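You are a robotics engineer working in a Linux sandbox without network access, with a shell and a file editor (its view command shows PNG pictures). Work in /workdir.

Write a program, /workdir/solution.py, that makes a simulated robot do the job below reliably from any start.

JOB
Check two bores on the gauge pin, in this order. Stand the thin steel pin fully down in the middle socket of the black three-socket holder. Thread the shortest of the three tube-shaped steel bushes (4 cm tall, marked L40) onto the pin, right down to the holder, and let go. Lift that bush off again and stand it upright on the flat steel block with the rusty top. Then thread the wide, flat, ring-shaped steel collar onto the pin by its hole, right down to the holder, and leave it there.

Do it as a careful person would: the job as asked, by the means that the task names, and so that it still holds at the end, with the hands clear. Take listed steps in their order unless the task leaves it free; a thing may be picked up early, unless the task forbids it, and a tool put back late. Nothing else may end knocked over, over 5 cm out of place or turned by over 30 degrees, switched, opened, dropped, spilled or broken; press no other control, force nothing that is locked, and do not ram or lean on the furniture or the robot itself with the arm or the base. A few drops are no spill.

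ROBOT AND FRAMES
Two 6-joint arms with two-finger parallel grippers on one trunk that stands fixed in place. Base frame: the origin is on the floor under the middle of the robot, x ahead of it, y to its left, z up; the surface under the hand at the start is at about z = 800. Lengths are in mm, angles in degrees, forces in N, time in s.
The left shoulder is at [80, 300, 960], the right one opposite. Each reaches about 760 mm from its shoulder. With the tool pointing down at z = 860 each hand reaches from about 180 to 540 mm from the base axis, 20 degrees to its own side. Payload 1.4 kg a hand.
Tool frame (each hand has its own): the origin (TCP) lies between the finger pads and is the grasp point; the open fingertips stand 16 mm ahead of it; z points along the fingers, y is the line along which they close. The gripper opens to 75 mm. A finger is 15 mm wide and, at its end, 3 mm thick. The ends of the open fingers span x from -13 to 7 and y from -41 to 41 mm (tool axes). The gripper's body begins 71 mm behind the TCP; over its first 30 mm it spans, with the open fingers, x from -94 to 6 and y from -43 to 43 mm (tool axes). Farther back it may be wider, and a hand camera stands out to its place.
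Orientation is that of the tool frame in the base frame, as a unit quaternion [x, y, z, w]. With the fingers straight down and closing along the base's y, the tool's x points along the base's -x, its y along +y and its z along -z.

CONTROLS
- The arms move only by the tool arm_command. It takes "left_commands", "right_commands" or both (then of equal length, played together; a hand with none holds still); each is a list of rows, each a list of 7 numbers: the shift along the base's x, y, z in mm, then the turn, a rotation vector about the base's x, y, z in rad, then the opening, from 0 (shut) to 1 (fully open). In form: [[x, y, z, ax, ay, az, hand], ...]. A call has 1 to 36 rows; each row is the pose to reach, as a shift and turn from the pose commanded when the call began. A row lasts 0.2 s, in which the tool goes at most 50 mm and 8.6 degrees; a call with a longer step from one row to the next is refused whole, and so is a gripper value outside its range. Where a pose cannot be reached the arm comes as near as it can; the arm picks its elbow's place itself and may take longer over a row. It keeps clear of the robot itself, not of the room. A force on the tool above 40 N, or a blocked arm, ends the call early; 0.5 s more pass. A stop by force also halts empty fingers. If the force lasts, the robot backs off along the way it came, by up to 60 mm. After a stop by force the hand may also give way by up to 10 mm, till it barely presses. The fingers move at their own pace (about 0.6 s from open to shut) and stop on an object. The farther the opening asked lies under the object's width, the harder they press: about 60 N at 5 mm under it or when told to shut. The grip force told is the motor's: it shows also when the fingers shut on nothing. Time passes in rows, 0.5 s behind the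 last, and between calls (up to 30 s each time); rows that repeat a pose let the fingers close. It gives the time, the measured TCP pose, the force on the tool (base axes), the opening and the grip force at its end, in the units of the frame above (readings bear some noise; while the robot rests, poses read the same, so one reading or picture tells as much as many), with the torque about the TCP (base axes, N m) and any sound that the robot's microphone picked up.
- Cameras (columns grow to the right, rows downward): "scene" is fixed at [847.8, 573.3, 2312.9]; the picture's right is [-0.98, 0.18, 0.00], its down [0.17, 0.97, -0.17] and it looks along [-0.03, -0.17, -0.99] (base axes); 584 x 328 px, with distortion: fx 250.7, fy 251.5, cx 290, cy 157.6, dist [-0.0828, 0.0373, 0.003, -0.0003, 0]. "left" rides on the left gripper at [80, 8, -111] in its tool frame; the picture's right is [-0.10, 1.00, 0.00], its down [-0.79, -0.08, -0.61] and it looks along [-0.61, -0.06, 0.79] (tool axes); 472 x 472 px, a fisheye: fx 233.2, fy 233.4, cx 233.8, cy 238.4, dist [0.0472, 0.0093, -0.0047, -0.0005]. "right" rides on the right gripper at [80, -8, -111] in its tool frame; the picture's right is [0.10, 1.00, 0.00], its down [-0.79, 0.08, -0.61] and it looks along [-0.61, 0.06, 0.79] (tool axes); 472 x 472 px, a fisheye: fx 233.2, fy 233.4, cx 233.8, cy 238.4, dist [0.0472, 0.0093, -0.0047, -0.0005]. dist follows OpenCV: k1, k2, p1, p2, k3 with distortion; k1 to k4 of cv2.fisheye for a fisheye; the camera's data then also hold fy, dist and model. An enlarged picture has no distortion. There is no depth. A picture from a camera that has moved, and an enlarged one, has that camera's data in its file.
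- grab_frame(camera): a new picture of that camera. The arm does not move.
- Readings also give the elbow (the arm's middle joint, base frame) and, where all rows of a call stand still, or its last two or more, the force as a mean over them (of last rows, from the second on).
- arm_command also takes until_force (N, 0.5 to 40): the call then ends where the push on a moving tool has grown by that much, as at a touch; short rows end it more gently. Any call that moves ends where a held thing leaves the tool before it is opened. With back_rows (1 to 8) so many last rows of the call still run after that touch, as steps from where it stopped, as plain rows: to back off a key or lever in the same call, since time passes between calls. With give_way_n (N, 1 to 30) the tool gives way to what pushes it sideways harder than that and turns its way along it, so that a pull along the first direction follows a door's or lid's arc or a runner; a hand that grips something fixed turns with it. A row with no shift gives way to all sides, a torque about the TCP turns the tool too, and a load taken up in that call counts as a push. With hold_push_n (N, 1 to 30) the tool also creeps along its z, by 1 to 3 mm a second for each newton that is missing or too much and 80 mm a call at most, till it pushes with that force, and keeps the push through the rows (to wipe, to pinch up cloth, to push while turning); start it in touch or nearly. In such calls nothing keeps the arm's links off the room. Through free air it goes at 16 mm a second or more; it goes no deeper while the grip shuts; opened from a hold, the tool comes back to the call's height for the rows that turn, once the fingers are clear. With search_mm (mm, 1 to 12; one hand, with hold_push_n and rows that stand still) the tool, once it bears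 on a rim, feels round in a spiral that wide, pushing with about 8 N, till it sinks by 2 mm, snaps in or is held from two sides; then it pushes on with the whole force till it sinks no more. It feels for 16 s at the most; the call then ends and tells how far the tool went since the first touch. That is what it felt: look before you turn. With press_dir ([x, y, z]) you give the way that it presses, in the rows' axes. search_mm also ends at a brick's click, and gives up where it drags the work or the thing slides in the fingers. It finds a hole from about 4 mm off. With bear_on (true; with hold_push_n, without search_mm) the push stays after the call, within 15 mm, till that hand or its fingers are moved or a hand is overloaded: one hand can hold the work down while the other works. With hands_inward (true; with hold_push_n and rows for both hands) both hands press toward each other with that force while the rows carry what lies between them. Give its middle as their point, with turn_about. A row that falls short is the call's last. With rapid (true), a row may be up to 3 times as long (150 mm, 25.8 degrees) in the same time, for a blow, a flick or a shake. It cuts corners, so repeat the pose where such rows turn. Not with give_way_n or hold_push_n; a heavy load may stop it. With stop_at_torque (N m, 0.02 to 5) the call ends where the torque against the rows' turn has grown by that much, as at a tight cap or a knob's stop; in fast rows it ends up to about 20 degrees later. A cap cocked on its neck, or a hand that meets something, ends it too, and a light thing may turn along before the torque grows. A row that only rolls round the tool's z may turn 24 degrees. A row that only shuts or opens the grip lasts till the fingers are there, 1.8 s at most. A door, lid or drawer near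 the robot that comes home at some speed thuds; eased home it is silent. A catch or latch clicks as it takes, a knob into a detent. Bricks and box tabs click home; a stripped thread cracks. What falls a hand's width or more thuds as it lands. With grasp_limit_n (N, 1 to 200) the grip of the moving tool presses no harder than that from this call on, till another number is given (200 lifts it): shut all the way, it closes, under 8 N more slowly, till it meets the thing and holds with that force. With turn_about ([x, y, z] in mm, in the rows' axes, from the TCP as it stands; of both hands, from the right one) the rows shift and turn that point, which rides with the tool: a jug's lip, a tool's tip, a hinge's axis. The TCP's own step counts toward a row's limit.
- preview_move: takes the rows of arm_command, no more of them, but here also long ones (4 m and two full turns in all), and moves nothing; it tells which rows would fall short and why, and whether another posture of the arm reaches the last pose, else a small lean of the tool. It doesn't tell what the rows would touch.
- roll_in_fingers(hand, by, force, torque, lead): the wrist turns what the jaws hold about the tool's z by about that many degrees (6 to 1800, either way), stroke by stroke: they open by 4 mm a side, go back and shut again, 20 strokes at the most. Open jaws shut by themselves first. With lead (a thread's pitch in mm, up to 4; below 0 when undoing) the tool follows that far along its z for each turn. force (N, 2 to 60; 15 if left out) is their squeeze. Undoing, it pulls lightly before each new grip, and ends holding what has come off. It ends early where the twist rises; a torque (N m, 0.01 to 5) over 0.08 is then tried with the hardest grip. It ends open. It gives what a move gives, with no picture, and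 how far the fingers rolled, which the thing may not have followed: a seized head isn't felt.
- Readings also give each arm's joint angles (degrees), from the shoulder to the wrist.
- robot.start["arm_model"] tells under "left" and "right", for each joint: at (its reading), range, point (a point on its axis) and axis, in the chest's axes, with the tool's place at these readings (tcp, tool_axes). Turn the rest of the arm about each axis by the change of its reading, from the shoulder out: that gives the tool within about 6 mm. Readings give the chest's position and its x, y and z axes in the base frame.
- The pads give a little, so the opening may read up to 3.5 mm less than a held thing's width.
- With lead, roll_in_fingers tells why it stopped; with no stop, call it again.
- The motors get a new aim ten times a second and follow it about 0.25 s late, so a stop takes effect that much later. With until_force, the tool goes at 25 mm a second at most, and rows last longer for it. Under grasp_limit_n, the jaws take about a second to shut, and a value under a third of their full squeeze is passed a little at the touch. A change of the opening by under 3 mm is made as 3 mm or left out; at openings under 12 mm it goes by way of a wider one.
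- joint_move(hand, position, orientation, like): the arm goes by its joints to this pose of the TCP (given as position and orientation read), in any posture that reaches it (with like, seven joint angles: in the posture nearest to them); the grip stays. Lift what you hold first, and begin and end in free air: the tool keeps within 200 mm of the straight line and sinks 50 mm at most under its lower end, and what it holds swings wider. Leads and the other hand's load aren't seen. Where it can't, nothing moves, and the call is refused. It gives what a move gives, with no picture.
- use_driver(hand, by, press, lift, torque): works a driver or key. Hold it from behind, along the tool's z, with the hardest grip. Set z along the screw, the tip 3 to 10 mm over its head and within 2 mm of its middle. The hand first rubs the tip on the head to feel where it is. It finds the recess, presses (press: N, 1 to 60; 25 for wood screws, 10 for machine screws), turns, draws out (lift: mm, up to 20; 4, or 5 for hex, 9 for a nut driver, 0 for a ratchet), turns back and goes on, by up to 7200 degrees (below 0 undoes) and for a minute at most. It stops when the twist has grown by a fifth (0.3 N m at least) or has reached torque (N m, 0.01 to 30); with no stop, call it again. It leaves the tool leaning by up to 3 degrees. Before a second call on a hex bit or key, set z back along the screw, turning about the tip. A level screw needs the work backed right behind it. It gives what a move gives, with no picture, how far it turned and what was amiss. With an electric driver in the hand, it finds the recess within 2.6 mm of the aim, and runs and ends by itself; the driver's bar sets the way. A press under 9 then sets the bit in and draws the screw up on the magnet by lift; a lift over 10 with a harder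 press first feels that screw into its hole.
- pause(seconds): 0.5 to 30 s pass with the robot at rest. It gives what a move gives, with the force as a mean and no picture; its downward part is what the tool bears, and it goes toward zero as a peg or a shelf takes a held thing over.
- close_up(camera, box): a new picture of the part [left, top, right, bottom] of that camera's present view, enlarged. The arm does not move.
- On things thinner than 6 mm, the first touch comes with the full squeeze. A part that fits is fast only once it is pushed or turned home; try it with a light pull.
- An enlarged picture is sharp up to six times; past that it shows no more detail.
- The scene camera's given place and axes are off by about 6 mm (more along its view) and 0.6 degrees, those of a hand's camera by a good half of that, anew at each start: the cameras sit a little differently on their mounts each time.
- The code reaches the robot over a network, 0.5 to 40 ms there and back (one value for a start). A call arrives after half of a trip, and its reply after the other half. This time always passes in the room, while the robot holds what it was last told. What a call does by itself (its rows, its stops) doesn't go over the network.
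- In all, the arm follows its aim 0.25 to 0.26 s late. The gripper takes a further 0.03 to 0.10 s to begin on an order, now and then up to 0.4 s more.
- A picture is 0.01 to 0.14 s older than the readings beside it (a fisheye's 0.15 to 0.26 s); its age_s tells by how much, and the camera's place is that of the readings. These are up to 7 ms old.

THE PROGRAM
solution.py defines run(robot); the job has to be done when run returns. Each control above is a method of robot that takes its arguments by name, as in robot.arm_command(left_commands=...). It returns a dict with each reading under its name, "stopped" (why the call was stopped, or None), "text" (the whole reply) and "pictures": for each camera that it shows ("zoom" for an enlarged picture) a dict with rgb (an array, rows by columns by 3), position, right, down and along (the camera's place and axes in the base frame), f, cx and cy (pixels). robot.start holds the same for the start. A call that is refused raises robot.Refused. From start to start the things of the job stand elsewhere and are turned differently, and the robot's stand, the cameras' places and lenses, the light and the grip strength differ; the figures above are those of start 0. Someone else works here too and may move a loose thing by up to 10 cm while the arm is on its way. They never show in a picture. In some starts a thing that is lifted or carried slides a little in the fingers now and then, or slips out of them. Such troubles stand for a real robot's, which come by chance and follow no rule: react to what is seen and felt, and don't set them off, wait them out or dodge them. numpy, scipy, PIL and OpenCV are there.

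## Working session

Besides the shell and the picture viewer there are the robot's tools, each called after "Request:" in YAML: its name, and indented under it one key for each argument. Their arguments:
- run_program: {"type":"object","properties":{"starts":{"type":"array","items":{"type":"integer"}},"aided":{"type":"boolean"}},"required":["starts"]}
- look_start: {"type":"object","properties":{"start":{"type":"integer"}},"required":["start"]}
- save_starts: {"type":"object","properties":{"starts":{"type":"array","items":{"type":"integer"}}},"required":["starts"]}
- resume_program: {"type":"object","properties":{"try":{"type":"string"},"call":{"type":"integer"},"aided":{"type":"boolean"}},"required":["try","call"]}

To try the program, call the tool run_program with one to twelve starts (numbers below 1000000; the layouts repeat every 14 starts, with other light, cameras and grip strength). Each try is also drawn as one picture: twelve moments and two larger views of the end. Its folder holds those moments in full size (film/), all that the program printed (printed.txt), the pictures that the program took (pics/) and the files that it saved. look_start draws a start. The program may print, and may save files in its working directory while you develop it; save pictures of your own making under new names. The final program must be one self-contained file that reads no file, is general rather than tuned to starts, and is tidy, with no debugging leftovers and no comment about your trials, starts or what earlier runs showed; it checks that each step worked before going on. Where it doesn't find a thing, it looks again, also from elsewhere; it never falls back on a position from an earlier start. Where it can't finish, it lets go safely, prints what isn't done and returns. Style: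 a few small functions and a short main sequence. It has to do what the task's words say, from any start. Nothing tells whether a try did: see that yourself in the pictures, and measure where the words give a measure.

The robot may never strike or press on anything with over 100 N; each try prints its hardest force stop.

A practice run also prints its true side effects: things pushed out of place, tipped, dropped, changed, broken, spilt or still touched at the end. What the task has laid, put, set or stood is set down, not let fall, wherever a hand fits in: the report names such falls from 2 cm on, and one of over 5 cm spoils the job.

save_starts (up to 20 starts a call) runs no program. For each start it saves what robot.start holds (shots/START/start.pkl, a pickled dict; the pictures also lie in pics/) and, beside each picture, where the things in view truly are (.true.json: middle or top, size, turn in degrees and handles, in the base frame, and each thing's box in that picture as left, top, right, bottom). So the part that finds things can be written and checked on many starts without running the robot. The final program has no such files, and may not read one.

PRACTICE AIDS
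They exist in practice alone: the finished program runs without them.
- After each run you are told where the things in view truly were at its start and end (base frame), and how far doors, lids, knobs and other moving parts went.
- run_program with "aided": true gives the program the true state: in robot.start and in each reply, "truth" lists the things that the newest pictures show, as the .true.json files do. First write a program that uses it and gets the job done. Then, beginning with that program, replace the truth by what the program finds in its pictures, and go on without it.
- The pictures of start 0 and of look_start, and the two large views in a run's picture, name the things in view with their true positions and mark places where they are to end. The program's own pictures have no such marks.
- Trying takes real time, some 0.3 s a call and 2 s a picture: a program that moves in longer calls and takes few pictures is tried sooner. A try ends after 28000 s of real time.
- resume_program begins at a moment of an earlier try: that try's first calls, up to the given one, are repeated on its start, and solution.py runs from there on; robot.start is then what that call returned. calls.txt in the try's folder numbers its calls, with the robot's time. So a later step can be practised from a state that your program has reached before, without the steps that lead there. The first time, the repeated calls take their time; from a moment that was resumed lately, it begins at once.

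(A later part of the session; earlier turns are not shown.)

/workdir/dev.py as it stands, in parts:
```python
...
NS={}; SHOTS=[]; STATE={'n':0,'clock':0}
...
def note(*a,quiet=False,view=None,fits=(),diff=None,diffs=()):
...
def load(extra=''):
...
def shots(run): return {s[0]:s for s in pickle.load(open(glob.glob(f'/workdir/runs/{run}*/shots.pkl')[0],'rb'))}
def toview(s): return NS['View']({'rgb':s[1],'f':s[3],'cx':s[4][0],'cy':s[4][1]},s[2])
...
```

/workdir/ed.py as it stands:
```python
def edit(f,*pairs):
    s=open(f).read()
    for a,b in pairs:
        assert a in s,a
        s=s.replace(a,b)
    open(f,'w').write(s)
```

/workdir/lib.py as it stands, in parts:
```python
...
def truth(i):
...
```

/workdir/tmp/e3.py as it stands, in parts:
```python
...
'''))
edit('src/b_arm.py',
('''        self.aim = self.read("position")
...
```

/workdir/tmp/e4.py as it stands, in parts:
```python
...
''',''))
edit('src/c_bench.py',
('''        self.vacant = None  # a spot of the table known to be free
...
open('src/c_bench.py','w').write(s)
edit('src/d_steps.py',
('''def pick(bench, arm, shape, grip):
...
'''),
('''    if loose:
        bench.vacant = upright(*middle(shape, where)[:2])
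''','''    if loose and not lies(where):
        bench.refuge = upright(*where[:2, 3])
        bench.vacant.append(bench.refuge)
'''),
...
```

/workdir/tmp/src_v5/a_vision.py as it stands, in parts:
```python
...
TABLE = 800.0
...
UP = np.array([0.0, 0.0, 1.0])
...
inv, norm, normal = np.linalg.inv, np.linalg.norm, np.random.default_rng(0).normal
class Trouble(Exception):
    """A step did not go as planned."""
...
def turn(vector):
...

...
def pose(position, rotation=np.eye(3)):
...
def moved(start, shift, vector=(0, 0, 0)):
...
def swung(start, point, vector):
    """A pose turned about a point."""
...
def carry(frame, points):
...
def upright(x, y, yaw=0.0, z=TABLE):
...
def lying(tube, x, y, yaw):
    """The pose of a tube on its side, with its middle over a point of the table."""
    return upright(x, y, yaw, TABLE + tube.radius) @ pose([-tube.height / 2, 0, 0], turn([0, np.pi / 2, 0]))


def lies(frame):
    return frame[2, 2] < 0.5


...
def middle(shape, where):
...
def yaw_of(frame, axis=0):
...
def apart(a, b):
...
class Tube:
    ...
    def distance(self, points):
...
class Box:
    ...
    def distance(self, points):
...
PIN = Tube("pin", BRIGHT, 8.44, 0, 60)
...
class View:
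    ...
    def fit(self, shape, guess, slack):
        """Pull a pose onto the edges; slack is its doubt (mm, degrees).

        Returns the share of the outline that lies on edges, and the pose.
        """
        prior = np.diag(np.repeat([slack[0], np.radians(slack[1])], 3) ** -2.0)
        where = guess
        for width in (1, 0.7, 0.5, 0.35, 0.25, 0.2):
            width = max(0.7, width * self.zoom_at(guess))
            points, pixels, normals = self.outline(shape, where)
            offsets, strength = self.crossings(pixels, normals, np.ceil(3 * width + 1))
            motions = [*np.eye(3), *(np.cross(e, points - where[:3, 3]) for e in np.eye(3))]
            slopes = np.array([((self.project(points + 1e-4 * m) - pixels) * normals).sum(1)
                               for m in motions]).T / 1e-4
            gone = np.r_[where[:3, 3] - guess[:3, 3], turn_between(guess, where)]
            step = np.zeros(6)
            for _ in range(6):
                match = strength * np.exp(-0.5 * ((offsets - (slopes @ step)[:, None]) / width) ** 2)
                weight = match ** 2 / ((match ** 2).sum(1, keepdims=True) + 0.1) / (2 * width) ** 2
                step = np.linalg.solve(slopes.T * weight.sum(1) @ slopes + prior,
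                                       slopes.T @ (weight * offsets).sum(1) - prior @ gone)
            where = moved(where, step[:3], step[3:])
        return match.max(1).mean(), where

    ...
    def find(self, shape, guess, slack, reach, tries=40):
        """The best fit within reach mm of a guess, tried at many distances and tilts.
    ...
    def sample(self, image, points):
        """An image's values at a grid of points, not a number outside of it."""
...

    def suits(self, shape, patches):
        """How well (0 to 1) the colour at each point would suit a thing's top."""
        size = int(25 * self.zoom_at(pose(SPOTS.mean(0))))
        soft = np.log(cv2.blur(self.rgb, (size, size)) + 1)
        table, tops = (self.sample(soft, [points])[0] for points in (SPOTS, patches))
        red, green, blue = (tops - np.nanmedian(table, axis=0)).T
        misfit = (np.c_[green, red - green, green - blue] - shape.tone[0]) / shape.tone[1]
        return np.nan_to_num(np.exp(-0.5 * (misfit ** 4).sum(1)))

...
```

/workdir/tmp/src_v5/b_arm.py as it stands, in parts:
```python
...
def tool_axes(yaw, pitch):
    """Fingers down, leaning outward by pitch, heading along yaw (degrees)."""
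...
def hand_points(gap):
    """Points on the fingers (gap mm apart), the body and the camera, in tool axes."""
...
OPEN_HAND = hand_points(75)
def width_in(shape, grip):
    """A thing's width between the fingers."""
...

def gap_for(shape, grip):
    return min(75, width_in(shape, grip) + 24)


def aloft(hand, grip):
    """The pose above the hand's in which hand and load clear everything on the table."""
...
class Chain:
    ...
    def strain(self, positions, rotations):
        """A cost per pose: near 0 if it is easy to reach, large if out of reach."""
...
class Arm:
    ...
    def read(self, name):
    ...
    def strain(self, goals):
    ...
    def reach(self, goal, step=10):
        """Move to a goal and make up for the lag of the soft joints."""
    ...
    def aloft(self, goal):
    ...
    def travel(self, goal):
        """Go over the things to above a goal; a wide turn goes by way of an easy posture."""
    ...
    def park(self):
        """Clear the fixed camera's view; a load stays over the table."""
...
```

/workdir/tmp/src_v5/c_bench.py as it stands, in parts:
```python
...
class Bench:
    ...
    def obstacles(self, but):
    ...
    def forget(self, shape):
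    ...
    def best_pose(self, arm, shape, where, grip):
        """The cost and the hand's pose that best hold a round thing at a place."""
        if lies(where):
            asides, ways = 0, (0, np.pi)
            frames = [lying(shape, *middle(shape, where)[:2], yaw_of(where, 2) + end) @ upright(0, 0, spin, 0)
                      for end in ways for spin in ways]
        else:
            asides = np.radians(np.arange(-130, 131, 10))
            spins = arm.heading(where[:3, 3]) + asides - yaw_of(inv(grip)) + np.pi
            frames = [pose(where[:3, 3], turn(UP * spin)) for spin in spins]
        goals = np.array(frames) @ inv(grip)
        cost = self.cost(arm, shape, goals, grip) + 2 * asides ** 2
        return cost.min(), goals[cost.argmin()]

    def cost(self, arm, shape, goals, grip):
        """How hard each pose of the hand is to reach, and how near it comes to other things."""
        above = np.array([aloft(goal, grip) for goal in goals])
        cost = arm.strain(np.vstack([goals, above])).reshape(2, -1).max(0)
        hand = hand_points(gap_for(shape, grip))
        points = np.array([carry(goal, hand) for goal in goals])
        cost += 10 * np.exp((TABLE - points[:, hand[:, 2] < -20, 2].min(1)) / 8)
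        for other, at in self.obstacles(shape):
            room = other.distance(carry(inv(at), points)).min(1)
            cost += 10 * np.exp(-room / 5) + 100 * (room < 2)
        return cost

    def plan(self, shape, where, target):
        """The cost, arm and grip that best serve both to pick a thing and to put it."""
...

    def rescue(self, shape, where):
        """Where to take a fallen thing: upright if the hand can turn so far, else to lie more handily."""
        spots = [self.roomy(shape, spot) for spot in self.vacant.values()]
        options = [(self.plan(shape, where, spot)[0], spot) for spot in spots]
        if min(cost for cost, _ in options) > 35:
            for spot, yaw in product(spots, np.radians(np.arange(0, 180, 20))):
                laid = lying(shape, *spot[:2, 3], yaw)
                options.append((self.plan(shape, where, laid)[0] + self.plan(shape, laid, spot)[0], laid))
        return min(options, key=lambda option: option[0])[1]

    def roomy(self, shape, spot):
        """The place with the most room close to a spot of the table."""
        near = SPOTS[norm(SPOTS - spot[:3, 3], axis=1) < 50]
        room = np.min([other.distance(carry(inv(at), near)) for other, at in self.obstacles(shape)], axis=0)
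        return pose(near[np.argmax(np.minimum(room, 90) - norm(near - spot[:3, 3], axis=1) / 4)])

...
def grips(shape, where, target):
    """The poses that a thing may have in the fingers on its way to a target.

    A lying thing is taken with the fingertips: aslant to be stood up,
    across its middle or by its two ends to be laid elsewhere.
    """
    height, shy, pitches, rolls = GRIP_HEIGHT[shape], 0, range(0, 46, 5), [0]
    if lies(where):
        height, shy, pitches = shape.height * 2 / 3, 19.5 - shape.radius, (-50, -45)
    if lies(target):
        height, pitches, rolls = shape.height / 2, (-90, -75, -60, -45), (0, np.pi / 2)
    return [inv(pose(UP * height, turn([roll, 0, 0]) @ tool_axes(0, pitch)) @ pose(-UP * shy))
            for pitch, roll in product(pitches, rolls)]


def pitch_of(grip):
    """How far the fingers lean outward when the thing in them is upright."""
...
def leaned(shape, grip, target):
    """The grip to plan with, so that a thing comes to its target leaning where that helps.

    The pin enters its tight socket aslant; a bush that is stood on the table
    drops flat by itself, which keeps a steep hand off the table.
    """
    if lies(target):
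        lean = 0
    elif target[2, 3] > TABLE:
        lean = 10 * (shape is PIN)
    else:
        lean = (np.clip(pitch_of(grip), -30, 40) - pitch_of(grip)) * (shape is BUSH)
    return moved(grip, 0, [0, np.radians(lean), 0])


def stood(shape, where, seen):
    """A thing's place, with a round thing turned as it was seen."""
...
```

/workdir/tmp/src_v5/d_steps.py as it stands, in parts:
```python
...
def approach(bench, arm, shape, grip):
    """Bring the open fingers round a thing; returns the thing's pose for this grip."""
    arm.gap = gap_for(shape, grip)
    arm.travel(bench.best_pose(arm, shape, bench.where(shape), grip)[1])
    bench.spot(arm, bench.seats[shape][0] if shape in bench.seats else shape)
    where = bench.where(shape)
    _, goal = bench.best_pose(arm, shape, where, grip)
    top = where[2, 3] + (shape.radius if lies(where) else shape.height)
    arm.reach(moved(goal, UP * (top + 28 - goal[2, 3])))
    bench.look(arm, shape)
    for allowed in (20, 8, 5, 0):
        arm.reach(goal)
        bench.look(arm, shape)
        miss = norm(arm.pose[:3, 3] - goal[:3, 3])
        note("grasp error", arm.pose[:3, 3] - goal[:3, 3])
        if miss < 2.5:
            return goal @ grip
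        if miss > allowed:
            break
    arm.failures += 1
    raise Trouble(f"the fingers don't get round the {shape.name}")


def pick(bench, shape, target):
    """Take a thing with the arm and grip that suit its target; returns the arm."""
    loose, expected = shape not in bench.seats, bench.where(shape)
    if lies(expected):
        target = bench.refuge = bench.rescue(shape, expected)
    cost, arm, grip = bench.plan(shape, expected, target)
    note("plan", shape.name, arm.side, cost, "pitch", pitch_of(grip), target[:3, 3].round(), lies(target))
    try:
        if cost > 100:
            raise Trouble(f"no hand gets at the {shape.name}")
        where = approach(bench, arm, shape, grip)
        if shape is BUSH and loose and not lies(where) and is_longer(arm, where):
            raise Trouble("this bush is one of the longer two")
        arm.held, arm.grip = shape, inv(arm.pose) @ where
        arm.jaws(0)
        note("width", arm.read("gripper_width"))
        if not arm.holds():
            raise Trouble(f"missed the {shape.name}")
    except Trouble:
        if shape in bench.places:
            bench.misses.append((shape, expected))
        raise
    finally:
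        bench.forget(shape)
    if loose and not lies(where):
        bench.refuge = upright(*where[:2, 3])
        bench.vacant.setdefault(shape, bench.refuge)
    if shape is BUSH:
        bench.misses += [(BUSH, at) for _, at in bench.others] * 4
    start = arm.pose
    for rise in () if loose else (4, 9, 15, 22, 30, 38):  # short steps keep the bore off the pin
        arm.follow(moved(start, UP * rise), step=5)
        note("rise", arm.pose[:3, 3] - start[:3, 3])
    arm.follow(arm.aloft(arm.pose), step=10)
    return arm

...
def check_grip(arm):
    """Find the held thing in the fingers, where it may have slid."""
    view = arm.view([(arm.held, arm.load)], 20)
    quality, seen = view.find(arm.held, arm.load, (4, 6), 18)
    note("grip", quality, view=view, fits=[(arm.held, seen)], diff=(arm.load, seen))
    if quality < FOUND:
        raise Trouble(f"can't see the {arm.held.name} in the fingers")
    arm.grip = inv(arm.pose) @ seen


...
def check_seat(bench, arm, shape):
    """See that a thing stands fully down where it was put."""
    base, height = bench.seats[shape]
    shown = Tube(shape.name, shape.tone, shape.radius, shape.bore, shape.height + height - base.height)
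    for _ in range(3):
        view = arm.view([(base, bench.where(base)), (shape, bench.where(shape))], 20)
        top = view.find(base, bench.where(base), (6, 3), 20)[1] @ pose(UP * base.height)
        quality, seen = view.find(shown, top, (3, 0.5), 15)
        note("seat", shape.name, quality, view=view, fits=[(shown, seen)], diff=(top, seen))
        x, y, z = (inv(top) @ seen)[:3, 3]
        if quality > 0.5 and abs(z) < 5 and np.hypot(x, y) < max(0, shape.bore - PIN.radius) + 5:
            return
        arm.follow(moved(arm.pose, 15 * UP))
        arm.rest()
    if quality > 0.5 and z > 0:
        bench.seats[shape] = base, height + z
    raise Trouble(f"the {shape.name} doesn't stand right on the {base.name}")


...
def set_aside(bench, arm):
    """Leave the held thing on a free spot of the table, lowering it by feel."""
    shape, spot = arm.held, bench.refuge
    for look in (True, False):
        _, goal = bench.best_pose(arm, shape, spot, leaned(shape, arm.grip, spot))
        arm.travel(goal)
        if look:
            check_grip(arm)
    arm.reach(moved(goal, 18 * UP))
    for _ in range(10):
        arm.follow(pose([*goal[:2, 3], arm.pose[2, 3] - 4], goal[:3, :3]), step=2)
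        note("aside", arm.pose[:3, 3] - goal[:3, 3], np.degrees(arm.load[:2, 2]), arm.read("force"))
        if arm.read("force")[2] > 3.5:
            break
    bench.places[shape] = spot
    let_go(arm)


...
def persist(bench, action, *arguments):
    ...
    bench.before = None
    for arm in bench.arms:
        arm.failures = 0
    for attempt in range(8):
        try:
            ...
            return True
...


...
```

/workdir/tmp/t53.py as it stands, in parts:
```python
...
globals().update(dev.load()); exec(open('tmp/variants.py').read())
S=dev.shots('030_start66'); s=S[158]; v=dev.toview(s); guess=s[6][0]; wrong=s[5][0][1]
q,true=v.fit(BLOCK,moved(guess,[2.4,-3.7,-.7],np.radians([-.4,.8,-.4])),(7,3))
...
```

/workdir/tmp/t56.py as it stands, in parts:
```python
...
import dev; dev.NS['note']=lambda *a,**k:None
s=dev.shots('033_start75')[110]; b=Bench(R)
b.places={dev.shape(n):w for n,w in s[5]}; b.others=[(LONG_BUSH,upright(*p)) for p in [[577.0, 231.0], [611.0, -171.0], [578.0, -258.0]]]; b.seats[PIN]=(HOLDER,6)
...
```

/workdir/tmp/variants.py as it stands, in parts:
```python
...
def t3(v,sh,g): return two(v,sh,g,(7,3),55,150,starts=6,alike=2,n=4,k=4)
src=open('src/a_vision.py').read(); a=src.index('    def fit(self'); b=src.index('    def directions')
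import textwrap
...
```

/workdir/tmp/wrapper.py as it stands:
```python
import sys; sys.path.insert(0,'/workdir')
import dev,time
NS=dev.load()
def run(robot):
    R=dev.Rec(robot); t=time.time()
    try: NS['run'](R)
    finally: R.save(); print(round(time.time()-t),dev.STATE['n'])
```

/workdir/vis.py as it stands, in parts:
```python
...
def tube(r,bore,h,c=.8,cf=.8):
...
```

View /workdir/tmp/a.png

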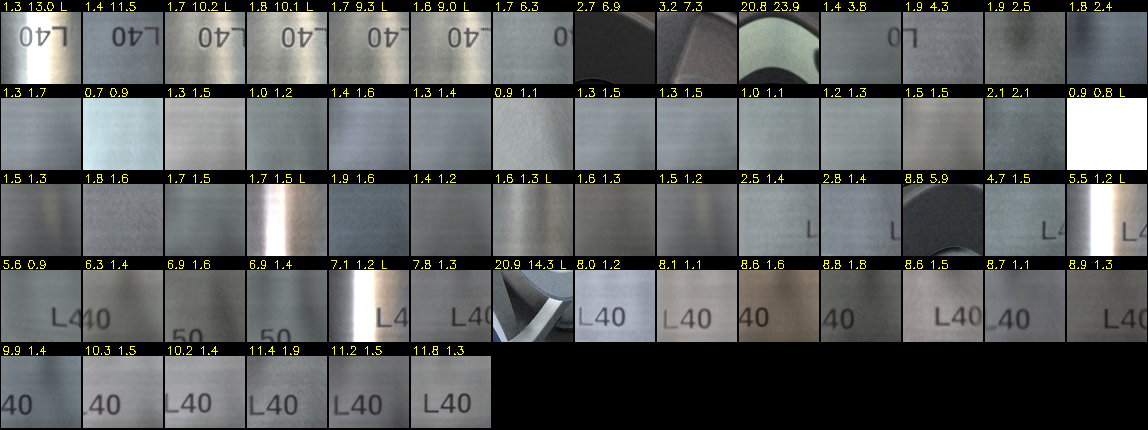

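```bash
cd /workdir && cat > tmp/e60.py <<'E'
import sys; sys.path.insert(0,'/workdir')
from ed import edit
edit('src/a_vision.py',
('''    """The pose of a tube on its side, with its middle over a point of the table."""
    return upright(x, y, yaw, TABLE + tube.radius) @ pose([-tube.height / 2, 0, 0], turn([0, np.pi / 2, 0]))


def lies(frame):
    return frame[2, 2] < 0.5
''','''    """The pose of a tube on its side, x up, with its middle over a point of the table."""
    return upright(x, y, yaw, TABLE + tube.radius) @ pose([-tube.height / 2, 0, 0], np.diag([1, -1, 1])[::-1])


def reverse(tube, frame):
    """The pose in which a tube fills the same place with its ends swapped."""
    return frame @ pose(UP * tube.height, turn([np.pi, 0, 0]))


def lies(frame):
    return abs(frame[2, 2]) < 0.5


def stands(frame):
    return frame[2, 2] > 0.5
'''),
('''    def suits(self, shape, patches):''','''    def ink(self, tube, where):
        """How much print there is on the lower and on the upper half of a tube's side.

        Print has thin dark strokes across the tube, while reflections run along it.
        """
        side = self.sample(self.smooth, carry(where, tube.side(carry(inv(where), self.eye))))
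        grey = cv2.blur(np.log(np.nan_to_num(side).mean(2) + 1), (2, 1))
        strokes = cv2.morphologyEx(grey, cv2.MORPH_BLACKHAT, np.ones((6, 1)))
        return [np.sqrt(np.mean(half ** 2)) + 0.003 for half in (strokes[3:16], strokes[-16:-3])]

    def suits(self, shape, patches):'''))
edit('src/b_arm.py',
('''def gap_for(shape, grip):
    return min(75, width_in(shape, grip) + 24)
''','''def gap_for(shape, grip, cramped=False):
    return min(75, width_in(shape, grip) + (10 if cramped else 24))
'''))
edit('src/c_bench.py',
('''        if lies(where):
            asides, ways = 0, (0, np.pi)
            frames = [lying(shape, *middle(shape, where)[:2], yaw_of(where, 2) + end) @ upright(0, 0, spin, 0)
                      for end in ways for spin in ways]
        else:
            asides = np.radians(np.arange(-130, 131, 10))
            spins = arm.heading(where[:3, 3]) + asides - yaw_of(inv(grip)) + np.pi
            frames = [pose(where[:3, 3], turn(UP * spin)) for spin in spins]
        goals = np.array(frames) @ inv(grip)
        cost''','''        hand, foot = where @ inv(grip), where[:3, 3]
        goals, asides = hand[None], 0
        if not lies(where):
            asides = np.radians(np.arange(-130, 131, 10))
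            spins = arm.heading(foot) + asides - yaw_of(hand) + np.pi
            goals = np.array([swung(hand, foot, UP * spin) for spin in spins])
        cost'''),
('''        hand = hand_points(gap_for(shape, grip))
        points = np.array([carry(goal, hand) for goal in goals])
        cost += 10 * np.exp((TABLE - points[:, hand[:, 2] < -20, 2].min(1)) / 8)
        for other, at in self.obstacles(shape):
            room = other.distance(carry(inv(at), points)).min(1)
            cost += 10 * np.exp(-room / 5) + 100 * (room < 2)
        return cost
''','''        body = OPEN_HAND[OPEN_HAND[:, 2] < -20]
        cost += [10 * np.exp((TABLE - carry(goal, body)[:, 2].min()) / 8) for goal in goals]
        wide, narrow = (self.room(shape, goals, gap_for(shape, grip, cramped)) for cramped in (False, True))
        return cost + 10 * np.exp(-np.maximum(wide, -2) / 5).sum(0) + 30 * np.clip(2 - narrow, 0, 10).sum(0)

    def room(self, shape, goals, gap):
        """The hand's distance from each other thing, in each of its poses."""
        points = hand_points(gap)
        points = np.array([carry(goal, points) for goal in goals])
        return np.array([other.distance(carry(inv(at), points)).min(1) for other, at in self.obstacles(shape)])
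'''),
('''    def rescue(self, shape, where):
        """Where to take a fallen thing: upright if the hand can turn so far, else to lie more handily."""
        spots = [self.roomy(shape, spot) for spot in self.vacant.values()]
        options = [(self.plan(shape, where, spot)[0], spot) for spot in spots]
        if min(cost for cost, _ in options) > 35:
            for spot, yaw in product(spots, np.radians(np.arange(0, 180, 20))):
                laid = lying(shape, *spot[:2, 3], yaw)
                options.append((self.plan(shape, where, laid)[0] + self.plan(shape, laid, spot)[0], laid))
        return min(options, key=lambda option: option[0])[1]
''','''    def rescue(self, shape, poses):
        """Which of a fallen thing's possible poses to go by, and where to take it.

        It is stood up if the hand can turn so far, else laid where that is easy.
        """
        spots = [self.roomy(shape, spot) for spot in self.vacant.values() or poses]
        options = [(self.plan(shape, where, spot)[0], where, spot)
                   for where, spot in product(filter(lies, poses), spots)]
        if all(option[0] > 35 for option in options):
            for spot, yaw in product(spots, np.radians(np.arange(0, 360, 20))):
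                laid = lying(shape, *spot[:2, 3], yaw)
                onward = self.plan(shape, laid, spot)[0]
                options += [(self.plan(shape, where, laid)[0] + onward, where, laid) for where in poses]
        return min(options, key=lambda option: option[0])[1:]
'''),
('''    across its middle or by its two ends to be laid elsewhere.
    """''','''    across its middle or by its two ends to be laid elsewhere.
    One that is upside down is taken aslant to be laid on its side.
    """'''),
('''    if lies(target):
        height, pitches, rolls = shape.height / 2, (-90, -75, -60, -45), (0, np.pi / 2)
''','''        if lies(target):
            height, pitches, rolls = shape.height / 2, (-90, -75, -60, -45), (0, np.pi / 2)
    elif not stands(where):
        height, pitches = shape.height - height, (-135, -130)
'''),
('''    The pin enters its tight socket aslant; a bush that is stood on the table
    drops flat by itself, which keeps a steep hand off the table.
    """
    if lies(target):
        lean = 0
    elif target[2, 3] > TABLE:
        lean = 10 * (shape is PIN)
    else:
        lean = (np.clip(pitch_of(grip), -30, 40) - pitch_of(grip)) * (shape is BUSH)
''','''    The pin enters its tight socket aslant; a bush that is put on the table
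    drops flat by itself, which keeps a steep hand off the table.
    """
    if lies(target):
        lean = max(0, -120 - pitch_of(grip))
    elif target[2, 3] > TABLE:
        lean = 10 * (shape is PIN)
    else:
        lean = (np.clip(pitch_of(grip), -30, 40) - pitch_of(grip)) * (shape is BUSH)
'''))
edit('src/d_steps.py',
('''    top = where[2, 3] + (shape.radius if lies(where) else shape.height)
''','''    arm.gap = gap_for(shape, grip, cramped=bench.room(shape, [goal], arm.gap).min() < 2)
    top = middle(shape, where)[2] + (shape.radius if lies(where) else shape.height / 2)
'''),
('''def pick(bench, shape, target):
    """Take a thing with the arm and grip that suit its target; returns the arm."""
    loose, expected = shape not in bench.seats, bench.where(shape)
    if lies(expected):
        target = bench.refuge = bench.rescue(shape, expected)
''','''def look_round(bench, shape):
    """Views of a thing from all the sides that the hands get at, with its pose in each."""
    where = bench.where(shape)
    centre, pitches = middle(shape, where), np.arange(0, 51, 10)
    for arm in sorted(bench.arms, key=lambda arm: -arm.sign * centre[1]):
        heading = np.degrees(arm.heading(centre))
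        for roll in (0, 1.8, -1.8):
            goals = np.array([arm.aloft(pose(centre, tool_axes(heading, pitch)) @ upright(0, 0, roll, -100))
                              for pitch in pitches])
            cost = arm.strain(goals) + pitches / 10
            if cost.min() < 25:
                arm.travel(goals[cost.argmin()])
                view = arm.view([(shape, where)], 50)
                quality, seen = view.find(shape, where, (7, 3), 55, 160)
                note("round", arm.side, roll, pitches[cost.argmin()], cost.min(), quality, np.array(view.ink(shape, seen)) * 100, view=view, fits=[(shape, seen)], diff=(where, seen))
                if quality > 0.5:
                    yield view, seen
        arm.park()


def possible_poses(bench, shape):
    """A thing's pose, or two if it lies and its ends can't be told apart.

    A bush that has been in the fingers may have turned over; its label belongs on its lower half.
    """
    where = bench.where(shape)
    if shape in bench.seats or (lies(where) and where is bench.refuge):
        return [where]
    poses = [where, reverse(shape, where)]
    for view, seen in look_round(bench, shape) if shape is BUSH and shape in bench.vacant else ():
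        ink = view.ink(shape, seen)
        if max(ink) > 2 * min(ink):
            for arm in bench.arms:
                arm.park()
            return [poses[np.argmax(ink)]]
    return poses if lies(where) else [where]


def pick(bench, shape, target):
    """Take a thing with the arm and grip that suit its target; returns the arm."""
    loose, poses = shape not in bench.seats, possible_poses(bench, shape)
    if not stands(poses[0]):
        bench.places[shape], target = bench.rescue(shape, poses)
        bench.refuge = target
    expected = bench.where(shape)
'''),
('''loose and not lies(where) and is_longer''','''loose and stands(where) and is_longer'''),
('''    if loose and not lies(where):
        bench.refuge = upright(*where[:2, 3])
        bench.vacant.setdefault(shape, bench.refuge)
''','''    if loose:
        bench.vacant.setdefault(shape, upright(*where[:2, 3]))
    if loose and stands(where):
        bench.refuge = upright(*where[:2, 3])
'''),
('''        raise Trouble(f"can't see the {arm.held.name} in the fingers")
    arm.grip = inv(arm.pose) @ seen
''','''        raise Trouble(f"can't see the {arm.held.name} in the fingers")
    arm.grip = inv(arm.pose) @ stood(arm.held, seen, arm.load)
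'''),
('''    arm.reach(moved(goal, 18 * UP))
    for _ in range(10):''','''    arm.reach(moved(goal, 24 * UP))
    for _ in range(12):'''),
('''    for _ in range(3):
        arm = arm or pick''','''    for _ in range(6):
        arm = arm or pick'''),
('''    for attempt in range(8):''','''    for attempt in range(10):'''))
E
python tmp/e60.py && python tmp/t25.py && cp -r src tmp/src_new && cp tmp/src_v5/*.py src/ && python tmp/t25.py && cp tmp/src_new/*.py src/ && rm -r tmp/src_new
```

```text
 0 l p15  0.4  1.3 y -11 -26 | l p30  0.1  1.2 y -35 -26 | l p30  1.2  1.2 y -26 -16 | l p30  0.1  2.6 y -58 -76 4
 1 l p20  0.2  2.3 y  -9 -28 | r p30  0.2  1.3 y  45  53 | r p45  0.9  0.8 y  53  35 | r p30  0.1  1.7 y  29  83 4
 2 l p15  0.2  1.3 y -25 -42 | r p35  0.5  1.1 y  26  44 | l p25  1.2  1.2 y -42 -33 | r p10  0.1  1.8 y   6  84 4
 3 l p30  0.0  1.3 y  -1 -22 | r p45  6.3  2.4 y  25  26 | l p30  1.3  1.1 y -12 -16 | l p35  0.2  4.3 y -37 -12 4
 4 l p 5  0.2  1.3 y -26 -43 | r p10  0.0  1.2 y  17  47 | l p35  1.4  1.1 y -43 -30 | l p20  1.1  1.6 y -63 -83 4
 5 l p10  0.0  1.3 y -10 -38 | r p20  0.3  1.2 y  25  47 | l p20  1.3  1.1 y -38 -28 | r p20  0.1  1.6 y  30  77 4
 6 l p25  0.4  1.5 y -11 -30 | r p40  1.6  1.0 y  26  46 | l p25  2.0  1.1 y  -0 -20 | r p35  0.1  1.8 y  27  76 4
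 7 l p30  0.1  1.3 y -18 -35 | r p40  1.6  1.0 y  49  43 | r p40  1.0  1.0 y  43  29 | r p25  0.8  2.0 y  18  83 4
 8 l p25  0.1  1.2 y  -0 -23 | l p40  0.5  1.0 y -10 -23 | l p40  1.0  1.3 y -23 -26 | l p30  0.1  2.9 y -43 -73 4
 9 l p15  1.3  1.3 y  10 -33 | r p30  0.0  1.2 y  25  46 | l p35  1.2  1.2 y -33 -24 | r p25  0.3  2.1 y  15  76 4
10 l p20  0.0  1.3 y -22 -41 | r p20  0.9  1.2 y   8  45 | r p30  1.2  1.1 y  45  25 | r p15  0.1  1.6 y  18  85 4
11 l p15  0.0  1.3 y -21 -42 | r p15  0.0  1.3 y  15  26 | r p35  1.2  1.1 y  26  28 | r p15  0.4  2.6 y  19  86 4
12 l p15  0.3  1.3 y -22 -32 | r p30  0.0  1.3 y  26  35 | l p25  1.2  1.2 y -32 -22 | r p25  0.4  2.9 y  23  75 4
13 l p20  0.1  1.3 y -22 -32 | r p30  0.2  1.2 y  36  45 | r p45  0.9  1.8 y  45  28 | r p30  0.1  1.9 y  18  75 4
 0 l p15  0.4  1.3 y -11 -26 | l p30  0.1  1.2 y -35 -26 | l p30  1.2  1.2 y -26 -16 | l p30  0.1  2.6 y -58 -76 3
 1 l p20  0.2  2.3 y  -9 -28 | r p30  0.2  1.3 y  45  53 | r p45  0.9  0.8 y  53  35 | r p30  0.1  1.7 y  29  83 3
 2 l p15  0.2  1.3 y -25 -42 | r p35  0.5  1.1 y  26  44 | l p25  1.2  1.2 y -42 -33 | r p10  0.1  1.8 y   6  84 3
 3 l p30  0.0  1.3 y  -1 -22 | r p45  6.3  2.4 y  25  26 | l p30  1.3  1.1 y -12 -16 | l p35  0.2  4.3 y -37 -12 3
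 4 l p 5  0.2  1.3 y -26 -43 | r p10  0.0  1.2 y  17  47 | l p35  1.4  1.1 y -43 -30 | l p20  1.1  1.6 y -63 -83 3
 5 l p10  0.0  1.3 y -10 -38 | r p20  0.3  1.2 y  25  47 | l p20  1.3  1.1 y -38 -28 | r p20  0.1  1.6 y  30  77 3
 6 l p25  0.4  1.5 y -11 -30 | r p40  1.6  1.0 y  26  46 | l p25  2.0  1.1 y  -0 -20 | r p35  0.1  1.8 y  27  76 3
 7 l p30  0.1  1.3 y -18 -35 | r p40  1.6  1.0 y  49  43 | r p40  1.0  1.0 y  43  29 | r p25  0.8  2.0 y  18  83 3
 8 l p25  0.1  1.2 y  -0 -23 | l p40  0.5  1.0 y -10 -23 | l p40  1.0  1.3 y -23 -26 | l p30  0.1  2.9 y -43 -73 3
 9 l p15  1.3  1.3 y  10 -33 | r p30  0.0  1.2 y  25  46 | l p35  1.2  1.2 y -33 -24 | r p25  0.3  2.1 y  15  76 3
10 l p20  0.0  1.3 y -22 -41 | r p20  0.9  1.2 y   8  45 | r p30  1.2  1.1 y  45  25 | r p15  0.1  1.6 y  18  85 3
11 l p15  0.0  1.3 y -21 -42 | r p15  0.0  1.3 y  15  26 | r p35  1.2  1.1 y  26  28 | r p15  0.4  2.6 y  19  86 3
12 l p15  0.3  1.3 y -22 -32 | r p30  0.0  1.3 y  26  35 | l p25  1.2  1.2 y -32 -22 | r p25  0.4  2.9 y  23  75 5
13 l p20  0.1  1.3 y -22 -32 | r p30  0.2  1.2 y  36  45 | r p45  0.9  1.8 y  45  28 | r p30  0.1  1.9 y  18  75 5
```

```bash
cd /workdir && python - <<'E'
import sys,re; sys.path.insert(0,'/workdir')
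s=open('src/d_steps.py').read()
a=s.index('def look_round'); b=s.index('def pick(')
s=s[:a]+'''def labelled_half(arm, where):
    """Look round the bush for its label: 0 if it is on the lower half, 1 on the upper, else None."""
    centre, pitches = middle(BUSH, where), np.arange(0, 51, 10)
    heading = np.degrees(arm.heading(centre))
    for roll in (0, 1.8, -1.8):
        goals = np.array([arm.aloft(pose(centre, tool_axes(heading, pitch)) @ upright(0, 0, roll, -100))
                          for pitch in pitches])
        cost = arm.strain(goals) + pitches / 10
        if cost.min() < 25:
            arm.travel(goals[cost.argmin()])
            view = arm.view([(BUSH, where)], 50)
            quality, seen = view.find(BUSH, where, (7, 3), 55, 160)
            ink = view.ink(BUSH, seen)
            note("round", arm.side, roll, pitches[cost.argmin()], cost.min(), quality, np.array(ink) * 100, view=view, fits=[(BUSH, seen)], diff=(where, seen))
            if quality > 0.5 and max(ink) > 2 * min(ink):
                return np.argmax(ink)
    return None


def possible_poses(bench, shape):
    """A thing's pose, or two if it lies and its ends can't be told apart.

    A bush that has been in the fingers may have turned over; its label belongs on its lower half.
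    """
    where = bench.where(shape)
    if shape in bench.seats or (lies(where) and where is bench.refuge):
        return [where]
    poses = [where, reverse(shape, where)]
    if shape is BUSH and shape in bench.vacant:
        for arm in sorted(bench.arms, key=lambda arm: -arm.sign * where[1, 3]):
            half = labelled_half(arm, where)
            arm.park()
            if half is not None:
                return [poses[half]]
    return poses if lies(where) else [where]


'''+s[b:]
open('src/d_steps.py','w').write(s)
E
cat > tmp/t59.py <<'E'
"""offline plans for fallen and inverted bushes"""
import sys; sys.path.insert(0,'/workdir'); sys.path.insert(0,'/workdir/tmp')
from t25 import *
import dev; dev.NS['note']=lambda *a,**k:None
def chain(b,poses):
    out=[]
    for k in range(4):
        w,tg=b.rescue(BUSH,poses); b.places[BUSH]=w; c,arm,grip=b.plan(BUSH,w,tg)
        _,goal=b.best_pose(arm,BUSH,w,grip)
        out.append('%s%4.0f%s c%3.0f r%3.0f'%(arm.side[0],pitch_of(grip),'e' if abs(grip[1,2])>.7 else ' ',c,b.room(BUSH,[goal],50).min()))
        b.places[BUSH]=tg; poses=[tg]
        if not lies(tg): break
    return ' > '.join(out)
mode,k=sys.argv[1],int(sys.argv[2])
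for i in range(k,14,4):
    rng=np.random.default_rng(i)
    b=bench(i); b.vacant={x:b.places[x] for x in (PIN,BUSH)}; p=b.places[BUSH][:2,3]; b.forget(PIN); b.seats[PIN]=(HOLDER,6)
    t=time.time()
    if mode=='inv':
        print(i,p.round(),chain(b,[reverse(BUSH,b.places[BUSH])]),round(time.time()-t),flush=True); continue
    n=0
    while n<3:
        w=lying(BUSH,*(p+rng.normal(size=2)*50),rng.uniform(0,np.pi))
        P=carry(w,np.vstack([arc(20,z)[:,:3] for z in (0,10,20,30,40)]))
        d=min(o.distance(carry(inv(at),P)).min() for o,at in b.obstacles(BUSH))
        if not 0<d<6: continue
        n+=1; b.places[BUSH]=w; t=time.time()
        print(i,middle(BUSH,w)[:2].round(),chain(b,[w,reverse(BUSH,w)]),round(time.time()-t),flush=True)
E
nproc; export OMP_NUM_THREADS=1 OPENBLAS_NUM_THREADS=1; for k in 0 1 2 3; do python tmp/t59.py inv $k > tmp/o$k.txt & done; wait; cat tmp/o[0-3].txt | sort -n
```

```text
2
0 [485.   2.] l-135  c 18 r 17 > r -50  c 11 r 66 23
1 [458. -21.] l-135  c 40 r 16 > r -60  c  3 r 30 > l -50  c 14 r 18 62
2 [545. -68.] r-135  c 29 r 22 > r -90e c 15 r  3 > l -50  c  9 r 60 61
3 [645. -31.] l-130  c302 r  7 > l -50  c 13 r 48 23
4 [ 410. -190.] r-135  c 12 r 47 > l -50  c 19 r  6 22
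5 [456. -27.] l-135  c 17 r 14 > l -50  c 16 r 52 19
6 [597. -36.] l-135  c 31 r 12 > l -75  c 12 r 23 > l -50  c 12 r 18 47
7 [ 584. -115.] r-135  c328 r 18 > l -50  c 14 r 24 22
8 [551.  18.] l-135  c 22 r 17 > l -90e c  5 r 51 > l -50  c 11 r 69 51
9 [516. -88.] r-135  c 14 r 32 > l -45  c 14 r  9 17
10 [439.  -8.] r-135  c 25 r 13 > l -50  c 12 r 33 12
11 [ 489. -189.] l-130  c 26 r  9 > l -50  c 13 r  6 24
12 [522. -75.] l-135  c 80 r 28 > r -50  c 12 r 38 17
13 [497. -87.] l-135  c162 r 22 > r -45  c 21 r 19 16
```

```bash
cd /workdir && python - <<'E'
import sys,glob,cv2,numpy as np; sys.path.insert(0,'/workdir')
import dev,lib
globals().update(dev.load())
ims=[]
for r in ['030_start66','030_start67','030_start68','030_start69','030_start70','030_start71','030_start72','030_start73','033_start74','033_start75','033_start76','033_start77','033_start78','033_start79']:
    S=dev.shots(r); n=min(k for k in S if S[k][1].shape[1]>600 or S[k][1].shape[0]>600); v=dev.toview(S[n])
    X,Y=np.meshgrid(np.arange(760,200,-2.5),np.arange(480,-480,-2.5),indexing='ij')
    im=np.uint8(np.nan_to_num(v.sample(v.rgb,np.dstack([X,Y,X*0+800]))))
    cv2.putText(im,r[-2:],(3,14),0,.5,(255,255,0)); ims.append(im)
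ims.append(ims[0]*0)
cv2.imwrite('tmp/a.png',np.vstack([np.hstack(ims[i:i+3]) for i in range(0,15,3)])[:,:,::-1])
print(sorted({k for i in range(14) for k in lib.truth(i)}))
E
```

```text
['demagnetiser switch', 'field meter', 'field meter on key', 'flanged stub', 'flat steel block', 'front middle pallet nest', 'gauge pin', 'grease tin', 'height gauge', 'middle pin socket', 'parts scale', 'pin holder', 'steel bush40', 'steel bush50', 'steel bush60', 'steel collar', 'tare key', 'wire brush']
```

View /workdir/tmp/a.png

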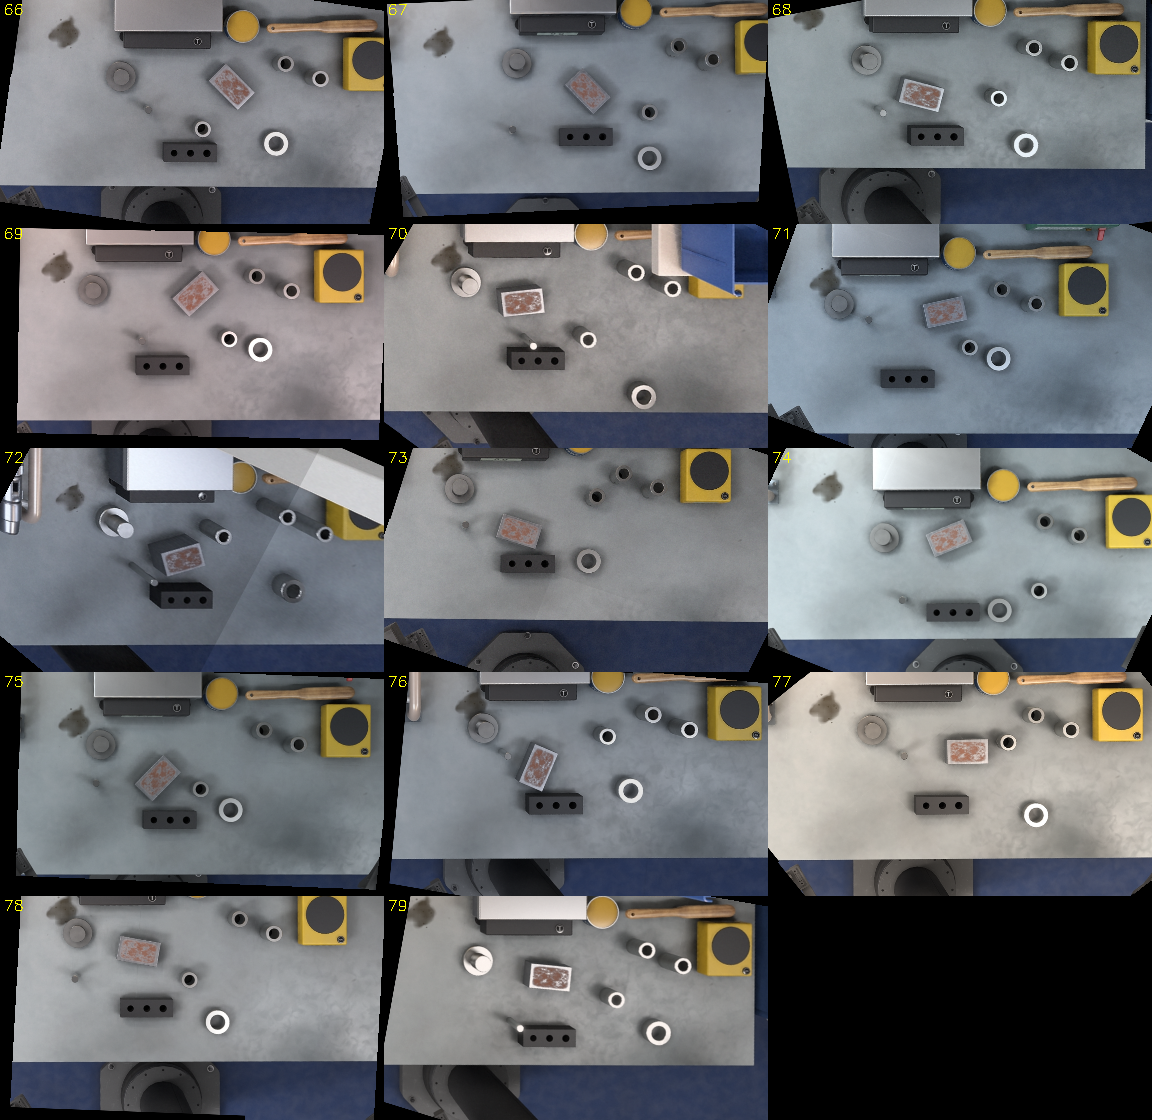

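```bash
cd /workdir && python - <<'E'
import sys; sys.path.insert(0,'/workdir')
from ed import edit
edit('src/c_bench.py',
('''        spots = [self.roomy(shape, spot) for spot in self.vacant.values() or poses]
''','''        handy = [upright(self.where(HOLDER)[0, 3], y) for y in (250, -250)]
        spots = [self.roomy(shape, spot) for spot in (*self.vacant.values(), *handy)]
'''),
('''        """The place with the most room close to a spot of the table."""
        near = SPOTS[norm(SPOTS - spot[:3, 3], axis=1) < 50]
''','''        """The place with the most room close to a spot, no nearer to the table's edge."""
        near = SPOTS[(norm(SPOTS - spot[:3, 3], axis=1) < 70) & (SPOTS[:, 0] > spot[0, 3] - 15)]
'''))
E
sed -i 's/range(k,14,4)/range(k,14,2)/' tmp/t59.py
export OMP_NUM_THREADS=1 OPENBLAS_NUM_THREADS=1; for k in 0 1; do python tmp/t59.py inv $k > tmp/o$k.txt & done; wait; cat tmp/o[01].txt | sort -n
```

```text
0 [485.   2.] r-135  c 11 r 24 > r -50  c 10 r 14 21
1 [458. -21.] r-135  c 10 r 19 > r -50  c 10 r 14 21
2 [545. -68.] r-135  c 11 r 22 > r -50  c  9 r 21 22
3 [645. -31.] r-130  c 17 r 20 > r -50  c 12 r 41 21
4 [ 410. -190.] l-135  c 11 r 13 > l -50  c 10 r 13 20
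5 [456. -27.] r-135  c 11 r 18 > r -50  c 12 r  6 20
6 [597. -36.] r-135  c 12 r 19 > r -50  c 12 r  6 19
7 [ 584. -115.] r-135  c 16 r 18 > r -50  c 12 r  6 19
8 [551.  18.] r-135  c 16 r 13 > r -50  c 12 r 22 21
9 [516. -88.] r-135  c 13 r 32 > r -50  c 11 r  7 20
10 [439.  -8.] l-135  c 11 r 14 > l -50  c 10 r 13 20
11 [ 489. -189.] r-135  c 16 r 28 > r -50  c 10 r 16 20
12 [522. -75.] r-135  c 12 r 26 > r -50  c 12 r  6 23
13 [497. -87.] r-135  c 12 r 20 > r -50  c 10 r 12 22
```

```bash
cd /workdir && export OMP_NUM_THREADS=1 OPENBLAS_NUM_THREADS=1; for k in 0 1; do timeout 570 python tmp/t59.py wedge $k > tmp/o$k.txt & done; wait; cat tmp/o[01].txt | sort -n
```

```text
0 [418.  20.] l -90e c  7 r 13 > l -50  c  9 r 58 69
0 [461.  31.] l -90e c  5 r 21 > l -50  c  9 r 58 75
0 [465.  39.] l -90e c  5 r 22 > l -50  c  9 r 58 64
1 [474. -62.] r -90e c  6 r 18 > r -50  c  9 r 60 70
1 [497. -11.] r -50  c 11 r  8 1
1 [501. -27.] r -90e c  8 r 11 > r -50  c  9 r 60 65
2 [431. -63.] l -90e c  7 r 15 > l -50  c  9 r 48 69
2 [474. -60.] r -90e c 10 r  5 > l -50  c  9 r 24 86
2 [495. -52.] r -50  c  9 r 14 2
3 [ 683. -133.] r -90e c 84 r 15 > r -50  c 10 r131 81
3 [671. -52.] r -45  c 54 r  3 69
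3 [694. -48.] l -90e c161 r  5 > l -50  c 10 r 48 64
4 [ 366. -154.] r -90  c  6 r 10 > r -50  c  8 r 65 70
4 [ 418. -101.] l -50  c  9 r 13 1
4 [412. -77.] l -50  c 18 r  6 1
5 [425. -51.] r -50  c 14 r  3 1
5 [432. -63.] r -90e c  8 r 12 > r -50  c  9 r 33 66
5 [499.  -4.] l -90e c  7 r 17 > l -50  c  9 r 64 72
6 [ 517. -123.] r -60  c 10 r  3 > r -50  c  9 r 98 70
7 [ 584. -100.] r -90e c 22 r  3 > r -50  c 11 r 29 73
```

```bash
cd /workdir && python - <<'E'
import sys; sys.path.insert(0,'/workdir')
from ed import edit
edit('src/c_bench.py',
('''            for spot, yaw in product(spots, np.radians(np.arange(0, 360, 20))):
                laid = lying(shape, *spot[:2, 3], yaw)
                onward = self.plan(shape, laid, spot)[0]
                options += [(self.plan(shape, where, laid)[0] + onward, where, laid) for where in poses]
''','''            for spot, yaw in product(spots, np.radians(np.arange(0, 360, 20))):
                laid = lying(shape, *spot[:2, 3], yaw)
                onward = self.plan(shape, laid, spot)[0]
                options += [(onward + (self.plan(shape, where, laid)[0] if onward < 30 else 1000), where, laid)
                            for where in poses]
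'''))
E
cp tmp/wrapper.py solution.py
```

```text
(no output)
```

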